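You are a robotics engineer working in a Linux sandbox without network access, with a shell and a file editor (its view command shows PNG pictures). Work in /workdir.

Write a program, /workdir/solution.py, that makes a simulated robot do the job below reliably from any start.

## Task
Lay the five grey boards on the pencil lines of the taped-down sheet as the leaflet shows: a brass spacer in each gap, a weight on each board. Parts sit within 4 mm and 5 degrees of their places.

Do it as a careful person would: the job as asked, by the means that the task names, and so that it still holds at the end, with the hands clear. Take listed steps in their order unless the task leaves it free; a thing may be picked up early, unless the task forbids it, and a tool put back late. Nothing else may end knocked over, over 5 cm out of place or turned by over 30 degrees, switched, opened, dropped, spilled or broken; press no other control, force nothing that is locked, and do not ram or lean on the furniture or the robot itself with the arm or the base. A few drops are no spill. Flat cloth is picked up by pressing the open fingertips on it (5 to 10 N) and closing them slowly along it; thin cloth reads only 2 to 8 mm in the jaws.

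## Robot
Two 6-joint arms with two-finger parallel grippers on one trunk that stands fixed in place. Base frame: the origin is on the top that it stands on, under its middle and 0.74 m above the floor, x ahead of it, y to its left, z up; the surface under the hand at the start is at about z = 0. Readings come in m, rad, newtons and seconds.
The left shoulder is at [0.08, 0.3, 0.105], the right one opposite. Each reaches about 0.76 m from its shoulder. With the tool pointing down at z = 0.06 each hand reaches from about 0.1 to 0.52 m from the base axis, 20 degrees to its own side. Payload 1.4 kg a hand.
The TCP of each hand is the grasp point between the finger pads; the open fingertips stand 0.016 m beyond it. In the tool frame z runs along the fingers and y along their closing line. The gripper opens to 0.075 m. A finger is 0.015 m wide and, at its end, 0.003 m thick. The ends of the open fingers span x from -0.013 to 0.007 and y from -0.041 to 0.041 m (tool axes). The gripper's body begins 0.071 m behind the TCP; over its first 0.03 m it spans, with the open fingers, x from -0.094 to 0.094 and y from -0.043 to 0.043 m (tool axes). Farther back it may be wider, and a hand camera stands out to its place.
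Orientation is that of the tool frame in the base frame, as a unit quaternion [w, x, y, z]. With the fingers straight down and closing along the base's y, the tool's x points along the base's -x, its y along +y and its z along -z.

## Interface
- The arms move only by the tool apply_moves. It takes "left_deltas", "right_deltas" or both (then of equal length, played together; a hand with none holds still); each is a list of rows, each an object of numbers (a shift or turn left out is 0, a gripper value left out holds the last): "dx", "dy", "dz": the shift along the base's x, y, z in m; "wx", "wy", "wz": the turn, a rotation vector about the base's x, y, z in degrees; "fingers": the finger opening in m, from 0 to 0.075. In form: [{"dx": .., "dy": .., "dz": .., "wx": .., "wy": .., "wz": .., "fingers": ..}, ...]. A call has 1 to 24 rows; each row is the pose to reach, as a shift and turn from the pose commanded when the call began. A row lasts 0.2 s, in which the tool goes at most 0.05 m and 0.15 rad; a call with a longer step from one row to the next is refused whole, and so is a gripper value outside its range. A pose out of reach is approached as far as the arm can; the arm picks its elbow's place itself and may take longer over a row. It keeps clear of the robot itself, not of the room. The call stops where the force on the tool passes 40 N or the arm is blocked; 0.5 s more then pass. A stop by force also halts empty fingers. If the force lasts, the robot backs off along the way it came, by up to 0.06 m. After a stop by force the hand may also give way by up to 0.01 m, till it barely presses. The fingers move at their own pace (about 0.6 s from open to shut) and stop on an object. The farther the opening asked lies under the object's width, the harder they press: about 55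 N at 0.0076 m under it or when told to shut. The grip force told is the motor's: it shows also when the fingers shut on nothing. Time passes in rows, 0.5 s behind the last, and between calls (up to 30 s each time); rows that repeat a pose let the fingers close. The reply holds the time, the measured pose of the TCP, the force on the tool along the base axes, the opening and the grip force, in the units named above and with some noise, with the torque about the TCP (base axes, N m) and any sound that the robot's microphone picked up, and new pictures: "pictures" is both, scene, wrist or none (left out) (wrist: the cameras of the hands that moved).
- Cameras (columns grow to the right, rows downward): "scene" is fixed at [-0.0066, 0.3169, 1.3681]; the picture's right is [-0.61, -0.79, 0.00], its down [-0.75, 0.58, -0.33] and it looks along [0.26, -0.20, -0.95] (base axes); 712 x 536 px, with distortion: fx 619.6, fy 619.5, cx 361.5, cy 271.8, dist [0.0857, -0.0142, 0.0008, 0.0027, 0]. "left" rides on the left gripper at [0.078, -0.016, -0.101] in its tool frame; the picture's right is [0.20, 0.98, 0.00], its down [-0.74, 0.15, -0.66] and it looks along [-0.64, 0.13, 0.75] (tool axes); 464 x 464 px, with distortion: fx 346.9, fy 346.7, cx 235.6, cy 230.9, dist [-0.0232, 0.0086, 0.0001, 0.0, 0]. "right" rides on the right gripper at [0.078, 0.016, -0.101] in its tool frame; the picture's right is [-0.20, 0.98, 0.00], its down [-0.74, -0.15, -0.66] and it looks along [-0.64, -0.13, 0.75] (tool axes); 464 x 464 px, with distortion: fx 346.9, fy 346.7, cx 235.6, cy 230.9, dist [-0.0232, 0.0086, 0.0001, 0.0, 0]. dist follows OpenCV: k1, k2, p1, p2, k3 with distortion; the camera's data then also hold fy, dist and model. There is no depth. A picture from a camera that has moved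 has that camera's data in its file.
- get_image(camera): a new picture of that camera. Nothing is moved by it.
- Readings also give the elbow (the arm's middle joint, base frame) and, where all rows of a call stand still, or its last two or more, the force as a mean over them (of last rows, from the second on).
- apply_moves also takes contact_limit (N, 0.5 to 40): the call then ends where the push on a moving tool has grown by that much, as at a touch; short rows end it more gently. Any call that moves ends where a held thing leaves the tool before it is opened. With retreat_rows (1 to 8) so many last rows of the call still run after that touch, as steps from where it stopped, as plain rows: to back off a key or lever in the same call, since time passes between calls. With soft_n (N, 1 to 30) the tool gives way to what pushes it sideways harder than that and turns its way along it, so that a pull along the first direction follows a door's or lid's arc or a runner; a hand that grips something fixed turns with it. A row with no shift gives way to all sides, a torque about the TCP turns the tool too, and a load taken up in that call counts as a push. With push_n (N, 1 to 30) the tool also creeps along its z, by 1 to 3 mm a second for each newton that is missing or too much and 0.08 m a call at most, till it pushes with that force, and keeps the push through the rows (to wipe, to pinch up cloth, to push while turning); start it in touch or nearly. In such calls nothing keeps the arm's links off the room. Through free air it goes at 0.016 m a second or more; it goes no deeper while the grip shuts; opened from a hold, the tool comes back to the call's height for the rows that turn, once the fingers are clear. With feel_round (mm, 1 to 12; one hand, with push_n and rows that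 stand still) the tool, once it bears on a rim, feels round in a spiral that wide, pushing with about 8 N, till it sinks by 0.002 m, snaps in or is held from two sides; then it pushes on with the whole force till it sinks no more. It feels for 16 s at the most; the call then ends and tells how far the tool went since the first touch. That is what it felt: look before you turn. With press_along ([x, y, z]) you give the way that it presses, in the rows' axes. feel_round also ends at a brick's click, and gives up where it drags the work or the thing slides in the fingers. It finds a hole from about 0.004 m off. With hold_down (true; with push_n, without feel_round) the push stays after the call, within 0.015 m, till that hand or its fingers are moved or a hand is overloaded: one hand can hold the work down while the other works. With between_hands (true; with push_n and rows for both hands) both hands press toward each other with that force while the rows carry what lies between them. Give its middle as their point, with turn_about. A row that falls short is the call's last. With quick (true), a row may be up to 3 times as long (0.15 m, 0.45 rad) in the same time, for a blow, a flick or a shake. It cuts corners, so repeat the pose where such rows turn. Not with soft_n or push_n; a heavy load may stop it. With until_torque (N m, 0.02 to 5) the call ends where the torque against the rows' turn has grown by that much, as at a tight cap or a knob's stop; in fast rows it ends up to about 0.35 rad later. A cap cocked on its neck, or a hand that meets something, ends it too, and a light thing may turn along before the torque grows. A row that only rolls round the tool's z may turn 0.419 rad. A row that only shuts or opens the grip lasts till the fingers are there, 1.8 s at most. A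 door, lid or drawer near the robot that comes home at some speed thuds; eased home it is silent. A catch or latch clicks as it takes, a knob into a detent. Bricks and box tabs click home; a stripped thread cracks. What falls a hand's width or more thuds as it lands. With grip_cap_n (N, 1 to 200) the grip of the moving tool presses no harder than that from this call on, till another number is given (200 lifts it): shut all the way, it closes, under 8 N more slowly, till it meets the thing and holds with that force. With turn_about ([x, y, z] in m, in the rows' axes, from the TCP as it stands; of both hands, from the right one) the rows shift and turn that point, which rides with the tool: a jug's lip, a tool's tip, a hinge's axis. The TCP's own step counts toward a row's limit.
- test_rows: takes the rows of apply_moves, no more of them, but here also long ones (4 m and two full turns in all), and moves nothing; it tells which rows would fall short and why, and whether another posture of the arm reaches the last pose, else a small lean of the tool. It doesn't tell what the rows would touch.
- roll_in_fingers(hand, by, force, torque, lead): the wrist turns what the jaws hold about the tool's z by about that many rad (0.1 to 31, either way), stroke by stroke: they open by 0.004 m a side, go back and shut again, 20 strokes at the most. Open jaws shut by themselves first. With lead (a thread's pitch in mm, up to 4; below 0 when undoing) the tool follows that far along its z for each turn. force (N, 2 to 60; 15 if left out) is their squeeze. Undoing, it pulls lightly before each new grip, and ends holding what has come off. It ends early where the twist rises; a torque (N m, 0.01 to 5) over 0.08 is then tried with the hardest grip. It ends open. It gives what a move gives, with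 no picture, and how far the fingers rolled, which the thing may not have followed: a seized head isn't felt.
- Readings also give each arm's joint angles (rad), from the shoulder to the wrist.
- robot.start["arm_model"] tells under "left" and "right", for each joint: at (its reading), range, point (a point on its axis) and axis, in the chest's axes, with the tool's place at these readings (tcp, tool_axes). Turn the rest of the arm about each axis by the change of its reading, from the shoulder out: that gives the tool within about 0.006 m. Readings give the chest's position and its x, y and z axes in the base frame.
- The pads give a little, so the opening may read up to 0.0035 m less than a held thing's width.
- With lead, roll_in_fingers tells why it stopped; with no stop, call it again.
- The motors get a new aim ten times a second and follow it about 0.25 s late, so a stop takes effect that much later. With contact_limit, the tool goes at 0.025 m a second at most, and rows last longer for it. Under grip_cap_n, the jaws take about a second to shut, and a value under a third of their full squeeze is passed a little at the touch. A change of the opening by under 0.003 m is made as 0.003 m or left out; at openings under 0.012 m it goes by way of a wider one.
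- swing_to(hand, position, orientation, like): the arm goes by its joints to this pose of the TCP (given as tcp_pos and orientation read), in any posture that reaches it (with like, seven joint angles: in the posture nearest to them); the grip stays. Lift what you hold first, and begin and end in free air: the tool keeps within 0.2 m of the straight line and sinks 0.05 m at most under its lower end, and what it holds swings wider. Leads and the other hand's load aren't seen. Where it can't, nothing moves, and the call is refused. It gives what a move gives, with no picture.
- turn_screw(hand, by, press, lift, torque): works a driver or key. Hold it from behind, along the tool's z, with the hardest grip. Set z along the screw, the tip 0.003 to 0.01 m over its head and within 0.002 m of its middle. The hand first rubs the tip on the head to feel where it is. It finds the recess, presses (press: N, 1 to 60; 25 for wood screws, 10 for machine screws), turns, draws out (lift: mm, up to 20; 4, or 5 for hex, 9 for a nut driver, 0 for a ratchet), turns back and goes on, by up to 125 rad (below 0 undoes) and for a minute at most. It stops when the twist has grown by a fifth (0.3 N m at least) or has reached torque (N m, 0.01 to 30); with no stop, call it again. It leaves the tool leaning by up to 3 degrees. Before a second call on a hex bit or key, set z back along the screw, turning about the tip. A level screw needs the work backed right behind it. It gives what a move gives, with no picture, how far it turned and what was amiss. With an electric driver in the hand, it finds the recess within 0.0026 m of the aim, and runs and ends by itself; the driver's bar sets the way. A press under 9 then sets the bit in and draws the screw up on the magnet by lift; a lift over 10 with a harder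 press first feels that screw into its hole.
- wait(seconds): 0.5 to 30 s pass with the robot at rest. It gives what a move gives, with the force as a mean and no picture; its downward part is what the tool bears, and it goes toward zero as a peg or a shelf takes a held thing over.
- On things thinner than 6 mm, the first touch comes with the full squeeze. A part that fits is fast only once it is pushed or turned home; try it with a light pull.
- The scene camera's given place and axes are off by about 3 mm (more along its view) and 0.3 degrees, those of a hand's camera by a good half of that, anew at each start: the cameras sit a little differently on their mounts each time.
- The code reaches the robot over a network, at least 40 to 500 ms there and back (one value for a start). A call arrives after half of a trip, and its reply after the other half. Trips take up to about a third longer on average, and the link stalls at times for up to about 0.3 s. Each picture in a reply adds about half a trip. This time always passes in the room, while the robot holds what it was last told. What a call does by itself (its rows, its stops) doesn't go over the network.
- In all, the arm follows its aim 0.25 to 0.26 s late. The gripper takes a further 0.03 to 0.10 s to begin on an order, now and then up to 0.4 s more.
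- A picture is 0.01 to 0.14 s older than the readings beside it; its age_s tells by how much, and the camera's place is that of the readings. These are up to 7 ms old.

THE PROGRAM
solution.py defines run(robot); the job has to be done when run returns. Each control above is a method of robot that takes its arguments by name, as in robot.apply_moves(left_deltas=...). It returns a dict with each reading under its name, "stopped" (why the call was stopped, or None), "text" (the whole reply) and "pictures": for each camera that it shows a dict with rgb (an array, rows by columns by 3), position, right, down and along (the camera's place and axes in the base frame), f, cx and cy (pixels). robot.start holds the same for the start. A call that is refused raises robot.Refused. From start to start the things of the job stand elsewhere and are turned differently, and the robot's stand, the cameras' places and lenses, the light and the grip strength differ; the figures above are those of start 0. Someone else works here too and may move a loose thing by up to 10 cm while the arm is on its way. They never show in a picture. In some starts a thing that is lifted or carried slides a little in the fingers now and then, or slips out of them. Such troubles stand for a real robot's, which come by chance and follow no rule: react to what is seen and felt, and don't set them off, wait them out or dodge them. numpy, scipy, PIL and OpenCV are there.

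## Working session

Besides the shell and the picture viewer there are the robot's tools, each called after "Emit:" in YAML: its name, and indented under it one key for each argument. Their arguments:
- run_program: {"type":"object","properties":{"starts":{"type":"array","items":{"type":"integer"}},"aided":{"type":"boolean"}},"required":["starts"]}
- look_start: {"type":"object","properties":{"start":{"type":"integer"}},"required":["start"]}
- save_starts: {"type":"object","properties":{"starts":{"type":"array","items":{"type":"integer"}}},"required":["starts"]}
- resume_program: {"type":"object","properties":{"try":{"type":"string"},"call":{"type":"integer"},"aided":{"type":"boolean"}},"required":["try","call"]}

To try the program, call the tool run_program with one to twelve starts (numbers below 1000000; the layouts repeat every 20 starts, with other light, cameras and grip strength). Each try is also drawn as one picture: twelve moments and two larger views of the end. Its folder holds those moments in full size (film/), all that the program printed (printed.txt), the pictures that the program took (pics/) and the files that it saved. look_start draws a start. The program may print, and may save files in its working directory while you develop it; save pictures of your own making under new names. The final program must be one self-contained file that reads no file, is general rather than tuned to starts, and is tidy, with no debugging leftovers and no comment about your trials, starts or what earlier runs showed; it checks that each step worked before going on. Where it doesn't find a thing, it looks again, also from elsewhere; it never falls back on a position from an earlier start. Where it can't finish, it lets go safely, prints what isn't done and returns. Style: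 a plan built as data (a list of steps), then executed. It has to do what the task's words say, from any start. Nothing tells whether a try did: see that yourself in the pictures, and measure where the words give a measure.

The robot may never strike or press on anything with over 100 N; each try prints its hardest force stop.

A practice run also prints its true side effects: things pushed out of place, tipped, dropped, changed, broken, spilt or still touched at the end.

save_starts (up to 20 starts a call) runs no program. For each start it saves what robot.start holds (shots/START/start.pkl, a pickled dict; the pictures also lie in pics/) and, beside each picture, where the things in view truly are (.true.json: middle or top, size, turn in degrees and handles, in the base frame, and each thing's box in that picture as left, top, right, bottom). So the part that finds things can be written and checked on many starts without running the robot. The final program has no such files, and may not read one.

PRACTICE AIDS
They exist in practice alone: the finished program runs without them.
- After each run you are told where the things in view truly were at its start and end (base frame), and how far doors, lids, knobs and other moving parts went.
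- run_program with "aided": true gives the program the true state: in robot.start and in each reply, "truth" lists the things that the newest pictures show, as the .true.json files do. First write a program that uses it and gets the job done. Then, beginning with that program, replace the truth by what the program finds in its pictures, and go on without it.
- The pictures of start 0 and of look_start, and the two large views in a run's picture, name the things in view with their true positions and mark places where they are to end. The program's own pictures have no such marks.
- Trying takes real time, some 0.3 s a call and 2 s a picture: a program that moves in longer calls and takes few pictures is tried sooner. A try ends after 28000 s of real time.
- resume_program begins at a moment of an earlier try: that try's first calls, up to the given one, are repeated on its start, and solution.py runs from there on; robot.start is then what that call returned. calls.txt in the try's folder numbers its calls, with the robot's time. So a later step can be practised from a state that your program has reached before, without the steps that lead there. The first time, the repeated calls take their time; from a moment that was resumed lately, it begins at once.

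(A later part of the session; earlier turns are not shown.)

Emit:
run_program:
  starts: [0,1,3,5,6,10,11,12,13,16,17,18]
  aided: true

```text
start 0: the program ran to its end; ended at 330 s after 226 calls; force stops 0; side effects: none; picture: runs/007_start0/film.png
truly, at the start (base frame, m): grey floor board middle [0.515, -0.3, 0.061], turned 0.0 degrees; long wall board middle [0.47, 0.391, 0.021], turned -90.0 degrees; long wall board middle [0.472, 0.3, 0.021], turned -92.0 degrees; short wall board middle [0.316, 0.389, 0.021], turned -95.0 degrees; short wall board middle [0.315, 0.306, 0.021], turned -92.0 degrees; brass spacer middle [0.366, -0.197, 0.019], turned 102.0 degrees; brass spacer middle [0.35, -0.116, 0.012], turned -90.0 degrees; brass spacer middle [0.25, -0.217, 0.016], turned -139.0 degrees; brass spacer middle [0.158, -0.242, 0.012], turned 124.0 degrees; large iron weight middle [0.442, -0.179, 0.022], turned 1.0 degrees; small iron weight middle [0.383, -0.362, 0.022], turned 47.0 degrees; small iron weight middle [0.58, -0.19, 0.022], turned -31.0 degrees; small iron weight middle [0.441, -0.283, 0.022], turned -69.0 degrees; small iron weight middle [0.589, -0.29, 0.022], turned -124.0 degrees; six-sided bottom board middle [0.33, -0.475, 0.059], turned -180.0 degrees; pressing pad middle [0.465, -0.475, 0.015], turned -90.0 degrees
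truly, at the end (base frame, m): grey floor board middle [0.515, -0.3, 0.061], turned 0.0 degrees; long wall board middle [0.47, 0.391, 0.021], turned -90.0 degrees; long wall board middle [0.472, 0.3, 0.021], turned -92.0 degrees; short wall board middle [0.316, 0.389, 0.021], turned -95.0 degrees; short wall board middle [0.315, 0.306, 0.021], turned -92.0 degrees; brass spacer middle [0.366, -0.197, 0.019], turned 102.0 degrees; brass spacer middle [0.35, -0.116, 0.012], turned -90.0 degrees; brass spacer middle [0.25, -0.217, 0.016], turned -139.0 degrees; brass spacer middle [0.158, -0.242, 0.012], turned 124.0 degrees; large iron weight middle [0.442, -0.179, 0.022], turned 1.0 degrees; small iron weight middle [0.383, -0.362, 0.022], turned 47.0 degrees; small iron weight middle [0.58, -0.19, 0.022], turned -31.0 degrees; small iron weight middle [0.441, -0.283, 0.022], turned -69.0 degrees; small iron weight middle [0.589, -0.29, 0.022], turned -124.0 degrees; six-sided bottom board middle [0.33, -0.475, 0.059], turned -180.0 degrees; small wall board middle [0.31, -0.615, 0.029], turned -90.0 degrees
sheet [374.   58.   13.5] 0.0
left views 10 rms [0.08 0.11 0.05 0.26 0.37 0.45] white [208.27 196.17 188.86]
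left 0 2.1 0.4 1.2 0.9 1.6 1.3
left 1 3.0 1.4 2.6 5.2 2.5 2.4
left 2 0.9 1.3 1.4 1.7 2.1 1.5
left 3 0.8 0.8 2.5 1.1 2.1 1.7
left 4 1.4 3.0 1.7 1.5 1.3 2.7
left 5 3.7 1.9 1.8 2.0 0.9 1.0
left 6 1.1 1.5 1.3 2.3 0.8 0.6
left 7 1.0 1.7 0.5 1.5 1.4 1.2
right views 10 rms [0.06 0.06 0.09 0.48 0.38 0.24] white [215.99 209.91 208.43]
right 0 2.5 2.0 2.5 2.1 2.0 2.0
right 1 3.9 1.7 1.0 2.6 2.1 2.1
right 2 2.0 1.7 1.5 0.8 2.4 2.4
right 3 1.4 2.2 1.8 1.4 1.5 1.4
right 4 3.1 0.6 0.9 0.8 0.8 0.8
right 5 2.2 0.8 3.3 7.4 3.0 2.1
right 6 1.9 1.7 0.6 1.6 1.0 2.5
right 7 2.4 2.1 1.2 1.8 1.7 1.8

start 1: the program ran to its end; ended at 317 s after 218 calls; force stops 0; side effects: none; picture: runs/007_start1/film.png
truly, at the start (base frame, m): grey floor board middle [0.515, -0.2, 0.061], turned 0.0 degrees; long wall board middle [0.471, 0.483, 0.021], turned -89.0 degrees; long wall board middle [0.472, 0.41, 0.021], turned -90.0 degrees; short wall board middle [0.324, 0.492, 0.021], turned -88.0 degrees; short wall board middle [0.32, 0.401, 0.021], turned -73.0 degrees; brass spacer middle [0.644, -0.084, 0.012], turned 133.0 degrees; brass spacer middle [0.233, -0.162, 0.012], turned 80.0 degrees; brass spacer middle [0.351, -0.05, 0.021], turned -109.0 degrees; brass spacer middle [0.201, -0.232, 0.012], turned 51.0 degrees; large iron weight middle [0.168, -0.078, 0.022], turned -25.0 degrees; small iron weight middle [0.589, -0.249, 0.022], turned 68.0 degrees; small iron weight middle [0.325, -0.279, 0.022], turned -2.0 degrees; small iron weight middle [0.184, 0.05, 0.022], turned -151.0 degrees; small iron weight middle [0.421, -0.224, 0.022], turned 63.0 degrees; six-sided bottom board middle [0.33, -0.375, 0.059], turned -180.0 degrees; pressing pad middle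 [0.465, -0.375, 0.015], turned -90.0 degrees
truly, at the end (base frame, m): grey floor board middle [0.515, -0.2, 0.061], turned 0.0 degrees; long wall board middle [0.471, 0.483, 0.021], turned -89.0 degrees; long wall board middle [0.472, 0.41, 0.021], turned -90.0 degrees; short wall board middle [0.324, 0.492, 0.021], turned -88.0 degrees; short wall board middle [0.32, 0.401, 0.021], turned -73.0 degrees; brass spacer middle [0.644, -0.084, 0.012], turned 133.0 degrees; brass spacer middle [0.233, -0.162, 0.012], turned 80.0 degrees; brass spacer middle [0.351, -0.05, 0.021], turned -109.0 degrees; brass spacer middle [0.201, -0.232, 0.012], turned 51.0 degrees; large iron weight middle [0.168, -0.078, 0.022], turned -25.0 degrees; small iron weight middle [0.589, -0.249, 0.022], turned 68.0 degrees; small iron weight middle [0.325, -0.279, 0.022], turned -2.0 degrees; small iron weight middle [0.184, 0.05, 0.022], turned -151.0 degrees; small iron weight middle [0.421, -0.224, 0.022], turned 63.0 degrees; small wall board middle [0.31, -0.515, 0.029], turned -90.0 degrees; six-sided bottom board middle [0.33, -0.375, 0.059], turned -180.0 degrees
sheet [374.  151.   13.5] 0.0
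left views 10 rms [0.08 0.05 0.09 0.28 0.24 0.16] white [232.23 228.79 239.85]
left 0 2.3 1.2 1.3 2.1 0.4 0.5
left 1 1.1 2.2 1.3 2.3 2.0 2.5
left 2 1.4 1.4 1.4 1.3 1.0 1.1
left 3 1.0 2.1 0.9 1.0 1.5 1.2
left 4 0.8 1.2 0.4 2.3 1.9 1.8
left 5 1.4 1.7 1.8 1.1 2.0 1.8
left 6 1.3 0.5 0.6 1.0 1.5 1.5
left 7 2.1 2.9 1.2 1.5 0.7 0.7
right views 10 rms [0.06 0.08 0.08 0.4  0.43 0.29] white [231.95 224.76 230.41]
right 0 2.2 1.1 0.9 0.8 0.5 2.1
right 1 2.5 2.0 2.1 2.9 1.0 0.9
right 2 0.4 0.9 0.2 0.5 0.4 0.9
right 3 1.3 2.7 0.5 0.7 2.3 1.4
right 4 1.0 1.0 0.9 1.4 1.4 1.5
right 5 2.4 1.5 0.5 1.2 0.9 0.9
right 6 0.5 1.6 1.6 2.2 1.8 1.4
right 7 1.7 0.9 1.1 1.1 3.4 3.6

start 3: the program ran to its end; ended at 328 s after 215 calls; force stops 0; side effects: none; picture: runs/007_start3/film.png
truly, at the start (base frame, m): grey floor board middle [0.515, -0.2, 0.061], turned 0.0 degrees; long wall board middle [0.472, 0.49, 0.021], turned -88.0 degrees; long wall board middle [0.472, 0.4, 0.021], turned -92.0 degrees; short wall board middle [0.314, 0.492, 0.021], turned -85.0 degrees; short wall board middle [0.313, 0.405, 0.021], turned -87.0 degrees; brass spacer middle [0.147, -0.164, 0.012], turned 87.0 degrees; brass spacer middle [0.266, -0.148, 0.019], turned 103.0 degrees; small iron weight middle [0.399, -0.266, 0.022], turned -40.0 degrees; small iron weight middle [0.189, -0.11, 0.022], turned -151.0 degrees; six-sided bottom board middle [0.33, -0.375, 0.059], turned -180.0 degrees; pressing pad middle [0.465, -0.375, 0.015], turned -90.0 degrees; small wall board middle [0.382, -0.515, 0.029], turned -90.0 degrees; small wall board middle [0.418, -0.515, 0.029], turned -90.0 degrees; small wall board middle [0.346, -0.515, 0.029], turned -90.0 degrees;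 small wall board middle [0.454, -0.515, 0.029], turned -90.0 degrees; small wall board middle [0.31, -0.515, 0.029], turned -90.0 degrees
truly, at the end (base frame, m): grey floor board middle [0.515, -0.2, 0.061], turned 0.0 degrees; long wall board middle [0.472, 0.49, 0.021], turned -88.0 degrees; long wall board middle [0.472, 0.4, 0.021], turned -92.0 degrees; short wall board middle [0.314, 0.492, 0.021], turned -85.0 degrees; short wall board middle [0.313, 0.405, 0.021], turned -87.0 degrees; brass spacer middle [0.147, -0.164, 0.012], turned 87.0 degrees; brass spacer middle [0.625, -0.176, 0.012], turned 168.0 degrees; large iron weight middle [0.529, -0.09, 0.022], turned -96.0 degrees; small iron weight middle [0.399, -0.266, 0.022], turned -40.0 degrees; small wall board middle [0.31, -0.515, 0.029], turned -90.0 degrees; six-sided bottom board middle [0.33, -0.375, 0.059], turned -180.0 degrees; small wall board middle [0.346, -0.515, 0.029], turned -90.0 degrees; small wall board middle [0.382, -0.515, 0.029], turned -90.0 degrees; small wall board middle [0.418, -0.515, 0.029], turned -90.0 degrees; small wall board middle [0.454, -0.515, 0.029], turned -90.0 degrees; small wall board middle [0.49, -0.515, 0.029], turned -90.0 degrees
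sheet [374.  157.   13.5] 0.0
left views 10 rms [0.06 0.06 0.11 0.22 0.33 0.21] white [219.56 223.38 217.47]
left 0 0.5 0.6 1.4 1.7 1.6 1.7
left 1 3.3 1.8 1.4 2.7 0.7 0.8
left 2 3.0 2.2 1.0 1.8 1.6 1.8
left 3 3.8 2.1 2.3 2.8 2.1 2.5
left 4 2.8 1.7 0.9 1.1 1.4 1.5
left 5 2.7 2.9 0.7 0.4 0.9 0.9
left 6 2.8 0.6 1.0 0.7 2.1 2.3
left 7 2.2 3.4 1.3 1.0 1.6 1.6
[0.17 0.23 0.  ] the left hand cannot look there
right views 10 rms [0.06 0.06 0.09 0.58 0.49 0.17] white [215.2  209.29 204.97]
right 0 1.3 2.0 1.3 2.6 1.6 2.0
right 1 1.3 3.8 0.5 0.7 0.9 1.0
right 2 2.0 1.3 0.8 1.7 0.7 0.7
right 3 1.0 2.2 2.4 2.7 4.0 4.3
right 4 1.0 0.4 1.8 0.9 1.5 1.6
right 5 0.6 2.1 0.6 1.2 0.9 0.9
right 6 1.4 2.2 1.4 1.6 6.2 6.0
right 7 1.6 1.4 2.2 2.5 1.6 1.5

start 5: the program ran to its end; ended at 346 s after 199 calls; force stops 0; side effects: none; picture: runs/007_start5/film.png
truly, at the start (base frame, m): grey floor board middle [0.515, -0.1, 0.061], turned 0.0 degrees; long wall board middle [0.469, 0.592, 0.021], turned -86.0 degrees; long wall board middle [0.472, 0.498, 0.021], turned -89.0 degrees; short wall board middle [0.324, 0.586, 0.021], turned -89.0 degrees; short wall board middle [0.332, 0.495, 0.021], turned -92.0 degrees; brass spacer middle [0.661, 0.024, 0.012], turned -96.0 degrees; brass spacer middle [0.155, -0.17, 0.012], turned -157.0 degrees; brass spacer middle [0.64, -0.135, 0.012], turned -9.0 degrees; brass spacer middle [0.411, 0.017, 0.012], turned 88.0 degrees; large iron weight middle [0.501, 0.053, 0.022], turned -92.0 degrees; small iron weight middle [0.397, -0.131, 0.022], turned 11.0 degrees; small iron weight middle [0.403, -0.056, 0.022], turned 72.0 degrees; small iron weight middle [0.114, 0.004, 0.022], turned 17.0 degrees; small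 iron weight middle [0.45, -0.189, 0.022], turned -170.0 degrees; six-sided bottom board middle [0.33, -0.275, 0.059], turned -180.0 degrees; pressing pad middle [0.465, -0.275, 0.015], turned -90.0 degrees
truly, at the end (base frame, m): grey floor board middle [0.515, -0.1, 0.061], turned 0.0 degrees; long wall board middle [0.469, 0.592, 0.021], turned -86.0 degrees; long wall board middle [0.472, 0.498, 0.021], turned -89.0 degrees; short wall board middle [0.324, 0.586, 0.021], turned -89.0 degrees; short wall board middle [0.332, 0.495, 0.021], turned -92.0 degrees; brass spacer middle [0.661, 0.024, 0.012], turned -96.0 degrees; brass spacer middle [0.155, -0.17, 0.012], turned -157.0 degrees; brass spacer middle [0.64, -0.135, 0.012], turned -9.0 degrees; brass spacer middle [0.411, 0.017, 0.012], turned 88.0 degrees; large iron weight middle [0.501, 0.053, 0.022], turned -92.0 degrees; small iron weight middle [0.397, -0.131, 0.022], turned 11.0 degrees; small iron weight middle [0.403, -0.056, 0.022], turned 72.0 degrees; small iron weight middle [0.114, 0.004, 0.022], turned 17.0 degrees; small iron weight middle [0.45, -0.189, 0.022], turned -170.0 degrees; small wall board middle [0.31, -0.415, 0.029], turned -90.0 degrees; small wall board middle [0.346, -0.415, 0.029], turned -90.0 degrees
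sheet [374.  268.   13.5] 0.0
left views 10 rms [0.06 0.05 0.07 0.15 0.24 0.22] white [222.01 221.17 229.62]
left 0 1.3 1.1 0.3 0.8 1.0 1.0
left 1 1.6 0.6 0.5 1.3 0.6 0.6
left 2 2.0 1.3 1.0 1.4 2.0 2.0
left 3 1.4 1.1 1.1 0.6 0.2 0.2
left 4 1.7 2.2 1.7 1.3 1.2 1.2
left 5 1.0 1.3 0.9 1.2 0.6 0.7
left 6 0.9 1.0 1.6 0.8 0.9 0.9
left 7 1.8 1.8 0.8 0.8 1.5 1.5
right views 10 rms [0.06 0.08 0.12 0.63 0.34 0.46] white [200.71 205.34 210.02]
right 1 1.7 1.7 0.3 1.5 2.3 2.4
right 2 2.5 3.1 4.0 3.5 2.0 2.1
right 3 1.2 1.3 2.6 2.0 4.1 5.2
right 5 0.9 3.7 1.5 0.5 0.6 0.6
right 7 3.0 1.9 2.0 1.6 2.0 1.7
[ 0.02 -0.12  0.  ] the right arm has no clear way

start 6: the program crashed; ended at 90 s after 46 calls; force stops 0; side effects: none; picture: runs/007_start6/film.png
truly, at the start (base frame, m): grey floor board middle [0.365, -0.2, 0.061], turned 0.0 degrees; long wall board middle [0.322, 0.49, 0.021], turned -88.0 degrees; long wall board middle [0.322, 0.4, 0.021], turned -92.0 degrees; short wall board middle [0.172, 0.49, 0.021], turned -91.0 degrees; short wall board middle [0.167, 0.406, 0.021], turned -83.0 degrees; brass spacer middle [0.258, -0.115, 0.012], turned 83.0 degrees; brass spacer middle [0.302, -0.195, 0.012], turned 178.0 degrees; brass spacer middle [-0.03, -0.193, 0.012], turned -155.0 degrees; brass spacer middle [0.417, -0.3, 0.012], turned 19.0 degrees; large iron weight middle [0.522, -0.161, 0.022], turned 145.0 degrees; small iron weight middle [0.485, -0.067, 0.022], turned -138.0 degrees; small iron weight middle [0.303, -0.271, 0.022], turned 32.0 degrees; small iron weight middle [0.276, -0.032, 0.022], turned 95.0 degrees; small iron weight middle [0.396, -0.101, 0.022], turned -77.0 degrees; leaflet middle [0.501, 0.193, 0.133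], turned -90.0 degrees; pressing pad middle [0.315, -0.375, 0.015], turned -90.0 degrees
truly, at the end (base frame, m): grey floor board middle [0.365, -0.2, 0.061], turned 0.0 degrees; long wall board middle [0.322, 0.49, 0.021], turned -88.0 degrees; long wall board middle [0.322, 0.4, 0.021], turned -92.0 degrees; short wall board middle [0.172, 0.49, 0.021], turned -91.0 degrees; short wall board middle [0.167, 0.406, 0.021], turned -83.0 degrees; brass spacer middle [0.258, -0.115, 0.012], turned 83.0 degrees; brass spacer middle [0.302, -0.195, 0.012], turned 178.0 degrees; brass spacer middle [-0.03, -0.193, 0.012], turned -155.0 degrees; brass spacer middle [0.417, -0.3, 0.012], turned 19.0 degrees; large iron weight middle [0.522, -0.161, 0.022], turned 145.0 degrees; small iron weight middle [0.485, -0.067, 0.022], turned -138.0 degrees; small iron weight middle [0.303, -0.271, 0.022], turned 32.0 degrees; small iron weight middle [0.276, -0.032, 0.022], turned 95.0 degrees; small iron weight middle [0.396, -0.101, 0.022], turned -77.0 degrees; small wall board middle [0.16, -0.515, 0.029], turned -90.0 degrees; six-sided bottom board middle [0.18, -0.375, 0.059], turned -180.0 degrees
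sheet [221.  163.   13.5] 0.0
left views 10 rms [0.07 0.07 0.12 0.16 0.17 0.17] white [197.89 203.94 208.01]
left 0 2.3 1.0 2.1 0.9 2.2 2.2
left 1 2.2 3.3 0.5 0.3 1.3 1.7
left 2 1.1 1.2 2.1 2.2 0.9 0.6
Traceback (most recent call last):
  File "solution.py", line 774, in run
    data[arm.name]['servo']=servo_test(room,arm)
                            ~~~~~~~~~~^^^^^^^^^^
  File "solution.py", line 746, in servo_test
    arm.glide(T); goal=arm.solve(T)[0]; rec.append((arm.joints,arm.aim,goal))
    ~~~~~~~~~^^^
  File "solution.py", line 288, in glide
    self.follow(path, **options)
    ~~~~~~~~~~~^^^^^^^^^^^^^^^^^
  File "solution.py", line 278, in follow
    self.send(aims, **options)
    ~~~~~~~~~^^^^^^^^^^^^^^^^^
  File "solution.py", line 267, in send
    raise Trouble(f"the {self.name} arm stopped short ({reply['stopped']})")
<run_path>.Trouble: the left arm stopped short (None)

start 10: the program ran to its end; ended at 348 s after 223 calls; force stops 0; side effects: none; picture: runs/007_start10/film.png
truly, at the start (base frame, m): grey floor board middle [0.515, -0.35, 0.061], turned 0.0 degrees; long wall board middle [0.472, 0.34, 0.021], turned -88.0 degrees; long wall board middle [0.47, 0.248, 0.021], turned -96.0 degrees; short wall board middle [0.326, 0.336, 0.021], turned -85.0 degrees; short wall board middle [0.322, 0.248, 0.021], turned -80.0 degrees; brass spacer middle [0.336, -0.166, 0.009], turned 104.0 degrees; brass spacer middle [0.169, -0.114, 0.012], turned 42.0 degrees; brass spacer middle [0.391, -0.428, 0.012], turned -71.0 degrees; brass spacer middle [0.189, -0.375, 0.012], turned -126.0 degrees; large iron weight middle [0.586, -0.241, 0.022], turned 57.0 degrees; small iron weight middle [0.683, -0.296, 0.022], turned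 -47.0 degrees; small iron weight middle [0.555, -0.43, 0.022], turned 170.0 degrees; small iron weight middle [0.463, -0.172, 0.022], turned -140.0 degrees; small iron weight middle [0.442, -0.23, 0.022], turned -124.0 degrees; six-sided bottom board middle [0.33, -0.525, 0.059], turned -180.0 degrees; pressing pad middle [0.465, -0.525, 0.015], turned -90.0 degrees
truly, at the end (base frame, m): grey floor board middle [0.515, -0.35, 0.061], turned 0.0 degrees; long wall board middle [0.472, 0.34, 0.021], turned -88.0 degrees; long wall board middle [0.47, 0.248, 0.021], turned -96.0 degrees; short wall board middle [0.326, 0.336, 0.021], turned -85.0 degrees; short wall board middle [0.322, 0.248, 0.021], turned -80.0 degrees; brass spacer middle [0.336, -0.166, 0.009], turned 104.0 degrees; brass spacer middle [0.169, -0.114, 0.012], turned 42.0 degrees; brass spacer middle [0.391, -0.428, 0.012], turned -71.0 degrees; brass spacer middle [0.189, -0.375, 0.012], turned -126.0 degrees; large iron weight middle [0.586, -0.241, 0.022], turned 57.0 degrees; small iron weight middle [0.683, -0.296, 0.022], turned -47.0 degrees; small iron weight middle [0.555, -0.43, 0.022], turned 170.0 degrees; small iron weight middle [0.463, -0.172, 0.022], turned -140.0 degrees; small iron weight middle [0.442, -0.23, 0.022], turned -124.0 degrees; six-sided bottom board middle [0.33, -0.525, 0.059], turned -180.0 degrees; small wall board middle [0.31, -0.665, 0.029], turned -90.0 degrees
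sheet [377.    1.   13.5] 0.0
left views 11 rms [0.05 0.04 0.1  0.31 0.39 0.28] white [194.79 179.15 174.44]
left 0 1.4 1.8 1.7 1.2 2.4 2.3
left 1 1.9 0.4 0.7 0.9 1.1 1.0
left 2 1.4 1.0 1.0 0.9 1.2 0.8
left 3 1.8 2.2 3.4 2.1 1.5 0.8
left 4 2.2 1.0 0.7 1.6 1.6 1.1
left 5 0.6 3.1 1.4 1.2 1.1 0.7
left 6 1.2 1.4 1.0 2.5 1.0 1.6
left 7 1.6 1.2 0.8 0.6 0.2 0.2
right views 11 rms [0.1  0.13 0.12 0.39 0.34 0.47] white [207.65 198.25 196.07]
right 0 1.3 1.0 1.7 2.9 3.6 3.1
right 1 2.0 0.4 1.0 1.1 0.8 0.9
right 2 1.8 2.4 1.2 0.9 0.7 1.2
right 3 0.7 0.5 1.5 2.8 1.7 1.8
right 4 1.2 1.3 2.5 1.5 1.9 1.6
right 5 1.0 1.8 1.6 1.2 2.1 2.4
right 6 1.8 0.9 2.1 1.6 2.5 2.3
right 7 1.4 1.3 2.7 2.1 2.6 2.6

start 11: the program ran to its end; ended at 299 s after 199 calls; force stops 0; side effects: none; picture: runs/007_start11/film.png
truly, at the start (base frame, m): grey floor board middle [0.515, -0.1, 0.061], turned 0.0 degrees; long wall board middle [0.476, 0.593, 0.021], turned -91.0 degrees; long wall board middle [0.472, 0.5, 0.021], turned -92.0 degrees; short wall board middle [0.318, 0.585, 0.021], turned -83.0 degrees; short wall board middle [0.312, 0.491, 0.021], turned -90.0 degrees; brass spacer middle [0.337, -0.015, 0.021], turned 35.0 degrees; brass spacer middle [0.179, -0.152, 0.012], turned -105.0 degrees; brass spacer middle [0.439, -0.114, 0.012], turned -178.0 degrees; brass spacer middle [0.401, -0.183, 0.012], turned -90.0 degrees; large iron weight middle [0.426, -0.01, 0.022], turned 66.0 degrees; small iron weight middle [0.234, -0.05, 0.022], turned -173.0 degrees; small iron weight middle [0.433, 0.071, 0.022], turned -10.0 degrees; small iron weight middle [0.649, -0.028, 0.022], turned 133.0 degrees; small iron weight middle [0.537, 0.014, 0.022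], turned -41.0 degrees; six-sided bottom board middle [0.33, -0.275, 0.059], turned -180.0 degrees; pressing pad middle [0.465, -0.275, 0.015], turned -90.0 degrees
truly, at the end (base frame, m): grey floor board middle [0.515, -0.1, 0.061], turned 0.0 degrees; long wall board middle [0.476, 0.593, 0.021], turned -91.0 degrees; long wall board middle [0.472, 0.5, 0.021], turned -92.0 degrees; short wall board middle [0.318, 0.585, 0.021], turned -83.0 degrees; short wall board middle [0.312, 0.491, 0.021], turned -90.0 degrees; brass spacer middle [0.337, -0.015, 0.021], turned 35.0 degrees; brass spacer middle [0.179, -0.152, 0.012], turned -105.0 degrees; brass spacer middle [0.439, -0.114, 0.012], turned -178.0 degrees; brass spacer middle [0.401, -0.183, 0.012], turned -90.0 degrees; large iron weight middle [0.426, -0.01, 0.022], turned 66.0 degrees; small iron weight middle [0.234, -0.05, 0.022], turned -173.0 degrees; small iron weight middle [0.433, 0.071, 0.022], turned -10.0 degrees; small iron weight middle [0.649, -0.028, 0.022], turned 133.0 degrees; small iron weight middle [0.537, 0.014, 0.022], turned -41.0 degrees; small wall board middle [0.31, -0.415, 0.029], turned -90.0 degrees; small wall board middle [0.346, -0.415, 0.029], turned -90.0 degrees
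sheet [386.  259.   13.5] 0.0
left views 10 rms [0.07 0.08 0.14 0.27 0.31 0.14] white [193.1  185.36 185.63]
left 0 1.5 1.6 1.1 2.2 1.7 1.7
left 1 1.9 2.2 1.7 1.0 1.0 0.9
left 2 2.0 1.2 1.1 1.1 1.0 1.0
left 3 1.4 2.3 2.1 1.5 1.7 1.0
left 4 2.2 1.8 1.1 0.9 1.2 0.5
left 5 1.1 0.9 1.2 1.2 1.1 1.1
left 6 1.7 1.6 0.7 0.9 1.0 1.0
left 7 1.4 3.4 0.2 0.9 0.8 0.6
right views 10 rms [0.05 0.07 0.14 1.03 0.45 0.42] white [193.41 196.8  205.72]
right 1 1.1 0.9 2.4 2.8 0.8 1.2
right 2 3.0 2.0 1.0 1.6 1.6 1.3
right 3 4.2 4.4 3.0 1.4 2.7 2.4
right 5 1.2 2.8 0.7 1.1 2.5 4.1
right 7 2.8 1.9 4.6 2.0 2.4 2.2
[ 0.02 -0.13  0.  ] the right arm has no clear way

start 12: the program ran to its end; ended at 334 s after 223 calls; force stops 0; side effects: none; picture: runs/007_start12/film.png
truly, at the start (base frame, m): grey floor board middle [0.515, -0.3, 0.061], turned 0.0 degrees; long wall board middle [0.471, 0.383, 0.021], turned -84.0 degrees; long wall board middle [0.472, 0.3, 0.021], turned -92.0 degrees; short wall board middle [0.322, 0.39, 0.021], turned -91.0 degrees; short wall board middle [0.33, 0.306, 0.021], turned -83.0 degrees; brass spacer middle [0.337, -0.143, 0.021], turned -22.0 degrees; brass spacer middle [0.315, -0.212, 0.019], turned -90.0 degrees; brass spacer middle [0.338, -0.286, 0.021], turned 37.0 degrees; brass spacer middle [0.186, -0.287, 0.012], turned 18.0 degrees; large iron weight middle [0.444, -0.193, 0.022], turned 10.0 degrees; small iron weight middle [0.447, -0.393, 0.022], turned 177.0 degrees; small iron weight middle [0.622, -0.289, 0.022], turned -141.0 degrees; small iron weight middle [0.426, -0.309, 0.022], turned -118.0 degrees; small iron weight middle [0.292, -0.372, 0.022], turned 30.0 degrees; six-sided bottom board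 middle [0.33, -0.475, 0.059], turned -180.0 degrees; pressing pad middle [0.465, -0.475, 0.015], turned -90.0 degrees
truly, at the end (base frame, m): grey floor board middle [0.515, -0.3, 0.061], turned 0.0 degrees; long wall board middle [0.471, 0.383, 0.021], turned -84.0 degrees; long wall board middle [0.472, 0.3, 0.021], turned -92.0 degrees; short wall board middle [0.322, 0.39, 0.021], turned -91.0 degrees; short wall board middle [0.33, 0.306, 0.021], turned -83.0 degrees; brass spacer middle [0.186, -0.287, 0.012], turned 18.0 degrees; large iron weight middle [0.444, -0.193, 0.022], turned 10.0 degrees; small iron weight middle [0.447, -0.393, 0.022], turned 177.0 degrees; small iron weight middle [0.622, -0.289, 0.022], turned -141.0 degrees; small iron weight middle [0.426, -0.309, 0.022], turned -118.0 degrees; small iron weight middle [0.292, -0.372, 0.022], turned 30.0 degrees; six-sided bottom board middle [0.33, -0.475, 0.059], turned -180.0 degrees; small wall board middle [0.31, -0.615, 0.029], turned -90.0 degrees; small wall board middle [0.346, -0.615, 0.029], turned -90.0 degrees; small wall board middle [0.382, -0.615, 0.029], turned -90.0 degrees; small wall board middle [0.418, -0.615, 0.029], turned -90.0 degrees
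sheet [362.   43.   13.5] 0.9999999999999998
left views 10 rms [0.09 0.13 0.11 0.43 0.37 0.45] white [158.78 160.56 172.72]
left 0 1.1 1.5 1.7 0.8 0.9 0.8
left 1 1.6 1.5 5.2 2.2 1.1 0.9
left 2 2.6 0.9 1.2 3.0 2.3 2.3
left 3 5.1 1.2 0.8 0.8 1.0 0.9
left 4 1.2 1.7 0.8 1.7 1.2 1.1
left 5 1.7 1.2 1.3 1.9 1.2 1.2
left 6 4.1 1.8 0.9 0.9 0.9 1.7
left 7 0.8 3.5 0.8 1.9 4.4 5.7
right views 11 rms [0.07 0.05 0.05 0.33 0.32 0.14] white [173.27 176.91 189.73]
right 0 1.8 0.8 0.9 1.1 1.5 1.5
right 1 1.0 0.8 1.9 1.1 1.3 1.4
right 2 1.2 1.6 1.4 1.9 2.0 1.7
right 3 3.0 2.4 2.3 0.9 1.9 1.9
right 4 1.1 1.1 0.9 0.8 0.9 0.8
right 5 1.3 2.2 1.5 2.3 4.0 4.1
right 6 6.1 3.2 1.4 2.4 2.3 2.4
right 7 1.3 2.4 1.5 1.5 1.3 1.3

start 13: the program ran to its end; ended at 383 s after 203 calls; force stops 0; side effects: none; picture: runs/007_start13/film.png
truly, at the start (base frame, m): grey floor board middle [0.515, -0.1, 0.061], turned 0.0 degrees; long wall board middle [0.478, 0.583, 0.021], turned -93.0 degrees; long wall board middle [0.467, 0.503, 0.021], turned -88.0 degrees; short wall board middle [0.33, 0.584, 0.021], turned -94.0 degrees; short wall board middle [0.321, 0.499, 0.021], turned -87.0 degrees; brass spacer middle [0.693, -0.102, 0.012], turned -66.0 degrees; brass spacer middle [0.106, -0.099, 0.012], turned -34.0 degrees; brass spacer middle [0.422, -0.098, 0.012], turned -61.0 degrees; brass spacer middle [0.317, -0.127, 0.021], turned -26.0 degrees; large iron weight middle [0.492, 0.04, 0.022], turned 157.0 degrees; small iron weight middle [0.395, 0.056, 0.022], turned 139.0 degrees; small iron weight middle [0.16, 0.153, 0.022], turned -180.0 degrees; small iron weight middle [0.643, -0.027, 0.022], turned 41.0 degrees; small iron weight middle [0.388,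 -0.173, 0.022], turned -172.0 degrees; six-sided bottom board middle [0.33, -0.275, 0.059], turned -180.0 degrees; pressing pad middle [0.465, -0.275, 0.015], turned -90.0 degrees
truly, at the end (base frame, m): grey floor board middle [0.515, -0.1, 0.061], turned 0.0 degrees; long wall board middle [0.478, 0.583, 0.021], turned -93.0 degrees; long wall board middle [0.467, 0.503, 0.021], turned -88.0 degrees; short wall board middle [0.33, 0.584, 0.021], turned -94.0 degrees; short wall board middle [0.321, 0.499, 0.021], turned -87.0 degrees; brass spacer middle [0.693, -0.102, 0.012], turned -66.0 degrees; brass spacer middle [0.106, -0.099, 0.012], turned -34.0 degrees; brass spacer middle [0.422, -0.098, 0.012], turned -61.0 degrees; brass spacer middle [0.317, -0.127, 0.021], turned -26.0 degrees; large iron weight middle [0.492, 0.04, 0.022], turned 157.0 degrees; small iron weight middle [0.395, 0.056, 0.022], turned 139.0 degrees; small iron weight middle [0.16, 0.153, 0.022], turned -180.0 degrees; small iron weight middle [0.643, -0.027, 0.022], turned 41.0 degrees; small iron weight middle [0.388, -0.173, 0.022], turned -172.0 degrees; small wall board middle [0.31, -0.415, 0.029], turned -90.0 degrees; small wall board middle [0.346, -0.415, 0.029], turned -90.0 degrees
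sheet [377.  256.   13.5] 0.0
left views 10 rms [0.32 0.18 0.29 2.6  0.61 0.45] white [175.76 173.78 174.96]
left 0 1.5 1.4 1.8 0.9 1.2 1.2
left 1 2.0 1.7 1.6 1.2 1.4 0.8
left 2 0.6 1.3 1.2 1.5 1.0 1.0
left 3 0.8 1.3 0.8 2.6 0.7 0.6
left 4 2.2 2.3 0.9 1.9 1.3 0.8
left 5 2.2 3.9 0.9 1.5 1.9 1.8
left 6 1.5 1.0 2.3 2.0 0.6 1.4
left 7 2.0 1.0 1.6 1.8 1.5 1.3
right views 13 rms [0.06 0.08 0.11 0.64 0.37 0.66] white [193.46 195.39 205.86]
right 1 5.0 2.7 0.9 1.7 1.8 1.9
right 2 4.6 3.7 3.2 1.4 2.0 2.1
right 3 2.1 1.8 2.7 4.4 1.5 1.2
right 5 6.1 5.1 5.8 1.8 1.6 1.6
right 7 3.0 1.4 0.9 3.3 1.9 2.1
[ 0.02 -0.13  0.  ] the right arm has no clear way

start 16: the program ran to its end; ended at 387 s after 221 calls; force stops 0; side effects: none; picture: runs/007_start16/film.png
truly, at the start (base frame, m): grey floor board middle [0.418, -0.25, 0.061], turned 0.0 degrees; long wall board middle [0.366, 0.438, 0.021], turned -86.0 degrees; long wall board middle [0.369, 0.352, 0.021], turned -87.0 degrees; short wall board middle [0.218, 0.448, 0.021], turned -93.0 degrees; short wall board middle [0.215, 0.353, 0.021], turned -85.0 degrees; brass spacer middle [0.183, -0.096, 0.021], turned 101.0 degrees; brass spacer middle [0.213, -0.219, 0.021], turned -173.0 degrees; brass spacer middle [0.238, -0.314, 0.012], turned 97.0 degrees; brass spacer middle [0.019, -0.148, 0.012], turned 149.0 degrees; large iron weight middle [0.302, -0.125, 0.022], turned 180.0 degrees; small iron weight middle [0.335, -0.195, 0.022], turned -92.0 degrees; small iron weight middle [0.538, -0.162, 0.022], turned -123.0 degrees; small iron weight middle [0.375, -0.133, 0.022], turned 14.0 degrees; small iron weight middle [0.333, -0.283, 0.022], turned -13.0 degrees; pressing pad middle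 [0.365, -0.425, 0.015], turned -90.0 degrees; six-sided bottom board middle [0.23, -0.425, 0.059], turned -180.0 degrees
truly, at the end (base frame, m): grey floor board middle [0.418, -0.25, 0.061], turned 0.0 degrees; long wall board middle [0.366, 0.438, 0.021], turned -86.0 degrees; long wall board middle [0.369, 0.352, 0.021], turned -87.0 degrees; short wall board middle [0.218, 0.448, 0.021], turned -93.0 degrees; short wall board middle [0.215, 0.353, 0.021], turned -85.0 degrees; brass spacer middle [0.183, -0.096, 0.021], turned 101.0 degrees; brass spacer middle [0.213, -0.219, 0.021], turned -173.0 degrees; brass spacer middle [0.238, -0.314, 0.012], turned 97.0 degrees; brass spacer middle [0.019, -0.148, 0.012], turned 149.0 degrees; large iron weight middle [0.302, -0.125, 0.022], turned 180.0 degrees; small iron weight middle [0.335, -0.195, 0.022], turned -92.0 degrees; small iron weight middle [0.538, -0.162, 0.022], turned -123.0 degrees; small iron weight middle [0.375, -0.133, 0.022], turned 14.0 degrees; small iron weight middle [0.333, -0.283, 0.022], turned -13.0 degrees; six-sided bottom board middle [0.23, -0.425, 0.059], turned -180.0 degrees; small wall board middle [0.21, -0.565, 0.029], turned -90.0 degrees
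sheet [269.  109.   13.5] 0.0
left views 10 rms [0.08 0.05 0.1  0.25 0.22 0.17] white [198.85 194.7  191.53]
left 0 0.9 1.8 1.1 1.8 1.3 1.2
left 1 1.6 1.2 1.2 1.1 1.4 1.4
left 2 0.6 0.7 0.7 0.8 0.7 0.7
left 3 0.9 1.0 0.8 1.2 0.8 0.9
left 4 2.0 1.4 1.0 0.9 1.0 1.0
left 5 1.2 0.1 0.7 1.8 0.8 0.7
left 6 1.6 1.3 1.3 1.3 1.0 1.0
left 7 1.4 1.5 1.3 0.5 1.7 1.6
right views 10 rms [0.04 0.08 0.12 0.52 0.31 0.2 ] white [214.99 219.46 222.13]
right 0 2.3 1.8 0.5 1.5 0.7 0.3
right 1 1.4 1.3 0.9 1.5 0.4 0.5
right 2 1.3 2.9 2.5 1.6 0.9 0.8
right 3 0.9 0.6 1.6 0.5 1.6 1.6
right 4 1.0 0.6 0.3 1.2 1.7 1.5
right 5 1.8 1.4 2.6 0.8 0.7 0.8
right 6 0.9 1.0 1.3 2.5 0.5 0.5
right 7 0.3 0.1 1.2 2.9 1.2 1.2

start 17: the program crashed; ended at 86 s after 46 calls; force stops 0; side effects: none; picture: runs/007_start17/film.png
truly, at the start (base frame, m): grey floor board middle [0.415, -0.15, 0.061], turned 0.0 degrees; long wall board middle [0.372, 0.54, 0.021], turned -88.0 degrees; long wall board middle [0.372, 0.45, 0.021], turned -92.0 degrees; short wall board middle [0.222, 0.54, 0.021], turned -91.0 degrees; short wall board middle [0.22, 0.457, 0.021], turned -87.0 degrees; brass spacer middle [0.493, -0.032, 0.012], turned -153.0 degrees; brass spacer middle [0.338, -0.023, 0.012], turned -113.0 degrees; brass spacer middle [0.086, -0.108, 0.012], turned 99.0 degrees; brass spacer middle [0.348, -0.157, 0.012], turned 91.0 degrees; large iron weight middle [0.497, -0.23, 0.022], turned -23.0 degrees; small iron weight middle [0.574, -0.056, 0.022], turned -178.0 degrees; small iron weight middle [0.265, -0.249, 0.022], turned 105.0 degrees; small iron weight middle [0.297, -0.088, 0.022], turned 91.0 degrees; small iron weight middle [0.04, 0.12, 0.022], turned -23.0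 degrees; pressing pad middle [0.365, -0.325, 0.015], turned -90.0 degrees; leaflet middle [0.544, 0.24, 0.133], turned -90.0 degrees
truly, at the end (base frame, m): grey floor board middle [0.415, -0.15, 0.061], turned 0.0 degrees; long wall board middle [0.372, 0.54, 0.021], turned -88.0 degrees; long wall board middle [0.372, 0.45, 0.021], turned -92.0 degrees; short wall board middle [0.222, 0.54, 0.021], turned -91.0 degrees; short wall board middle [0.22, 0.457, 0.021], turned -87.0 degrees; brass spacer middle [0.493, -0.032, 0.012], turned -153.0 degrees; brass spacer middle [0.338, -0.023, 0.012], turned -113.0 degrees; brass spacer middle [0.086, -0.108, 0.012], turned 99.0 degrees; brass spacer middle [0.348, -0.157, 0.012], turned 91.0 degrees; large iron weight middle [0.497, -0.23, 0.022], turned -23.0 degrees; small iron weight middle [0.574, -0.056, 0.022], turned -178.0 degrees; small iron weight middle [0.265, -0.249, 0.022], turned 105.0 degrees; small iron weight middle [0.297, -0.088, 0.022], turned 91.0 degrees; small iron weight middle [0.04, 0.12, 0.022], turned -23.0 degrees; small wall board middle [0.21, -0.465, 0.029], turned -90.0 degrees; small wall board middle [0.246, -0.465, 0.029], turned -90.0 degrees
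sheet [269.  205.   13.5] 0.0
left views 10 rms [0.06 0.07 0.16 0.32 0.23 0.22] white [228.16 233.25 229.35]
left 0 2.1 0.8 1.9 2.3 0.4 0.5
left 1 1.8 2.0 0.7 0.4 0.8 0.5
left 2 0.6 1.6 2.8 1.1 1.1 0.8
Traceback (most recent call last):
  File "solution.py", line 774, in run
    data[arm.name]['servo']=servo_test(room,arm)
                            ~~~~~~~~~~^^^^^^^^^^
  File "solution.py", line 746, in servo_test
    arm.glide(T); goal=arm.solve(T)[0]; rec.append((arm.joints,arm.aim,goal))
    ~~~~~~~~~^^^
  File "solution.py", line 288, in glide
    self.follow(path, **options)
    ~~~~~~~~~~~^^^^^^^^^^^^^^^^^
  File "solution.py", line 278, in follow
    self.send(aims, **options)
    ~~~~~~~~~^^^^^^^^^^^^^^^^^
  File "solution.py", line 267, in send
    raise Trouble(f"the {self.name} arm stopped short ({reply['stopped']})")
<run_path>.Trouble: the left arm stopped short (None)

start 18: the program ran to its end; ended at 404 s after 223 calls; force stops 0; side effects: none; picture: runs/007_start18/film.png
truly, at the start (base frame, m): grey floor board middle [0.465, -0.3, 0.061], turned 0.0 degrees; long wall board middle [0.419, 0.391, 0.021], turned -96.0 degrees; long wall board middle [0.422, 0.3, 0.021], turned -92.0 degrees; short wall board middle [0.275, 0.389, 0.021], turned -99.0 degrees; short wall board middle [0.278, 0.298, 0.021], turned -81.0 degrees; brass spacer middle [0.148, -0.227, 0.012], turned -147.0 degrees; brass spacer middle [0.193, -0.196, 0.009], turned -2.0 degrees; brass spacer middle [0.31, -0.286, 0.02], turned 95.0 degrees; brass spacer middle [0.489, -0.187, 0.012], turned -85.0 degrees; large iron weight middle [0.353, -0.347, 0.022], turned 107.0 degrees; small iron weight middle [0.38, -0.208, 0.022], turned 128.0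 degrees; small iron weight middle [0.418, -0.35, 0.022], turned 174.0 degrees; small iron weight middle [0.617, -0.342, 0.022], turned -172.0 degrees; small iron weight middle [0.624, -0.212, 0.022], turned 162.0 degrees; pressing pad middle [0.415, -0.475, 0.015], turned -90.0 degrees; leaflet middle [0.6, 0.08, 0.133], turned -91.0 degrees
truly, at the end (base frame, m): grey floor board middle [0.465, -0.3, 0.061], turned 0.0 degrees; long wall board middle [0.419, 0.391, 0.021], turned -96.0 degrees; long wall board middle [0.422, 0.3, 0.021], turned -92.0 degrees; short wall board middle [0.275, 0.389, 0.021], turned -99.0 degrees; short wall board middle [0.278, 0.298, 0.021], turned -81.0 degrees; brass spacer middle [0.148, -0.227, 0.012], turned -147.0 degrees; brass spacer middle [0.193, -0.196, 0.009], turned -2.0 degrees; brass spacer middle [0.31, -0.286, 0.02], turned 95.0 degrees; brass spacer middle [0.489, -0.187, 0.012], turned -85.0 degrees; large iron weight middle [0.353, -0.347, 0.022], turned 107.0 degrees; small iron weight middle [0.38, -0.208, 0.022], turned 128.0 degrees; small iron weight middle [0.418, -0.35, 0.022], turned 174.0 degrees; small iron weight middle [0.617, -0.342, 0.022], turned -172.0 degrees; small iron weight middle [0.624, -0.212, 0.022], turned 162.0 degrees; six-sided bottom board middle [0.28, -0.475, 0.059], turned -180.0 degrees; small wall board middle [0.26, -0.615, 0.029], turned -90.0 degrees
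sheet [329.   64.   13.5] 0.0
left views 10 rms [0.08 0.06 0.2  0.51 0.18 0.37] white [190.77 192.57 190.8 ]
left 0 1.2 1.2 1.1 1.1 2.1 2.0
left 1 1.5 2.3 0.9 1.2 1.3 0.7
left 2 0.3 0.4 0.2 0.6 0.7 0.7
left 3 0.5 1.7 0.5 0.9 0.6 0.5
left 4 1.8 0.8 0.6 0.6 0.9 0.9
left 5 1.5 1.9 1.2 0.3 0.7 0.7
left 6 0.9 1.0 1.2 0.9 1.0 2.0
left 7 1.4 0.9 0.8 0.8 0.7 0.6
right views 10 rms [0.08 0.08 0.08 0.42 0.43 0.37] white [194.78 194.85 191.28]
right 0 1.7 1.6 1.7 1.0 1.8 1.6
right 1 1.5 0.6 0.5 1.7 2.6 2.7
right 2 0.8 0.8 1.2 0.6 1.3 1.3
right 3 0.7 0.8 0.6 1.1 1.5 1.5
right 4 2.5 1.3 0.6 1.3 1.2 1.2
right 5 1.8 1.4 1.4 1.1 0.8 0.7
right 6 2.0 2.2 2.1 2.5 1.6 1.4
right 7 2.3 2.8 2.8 2.0 1.4 1.4
[ 0.02 -0.17  0.  ] the right arm has no clear way
```

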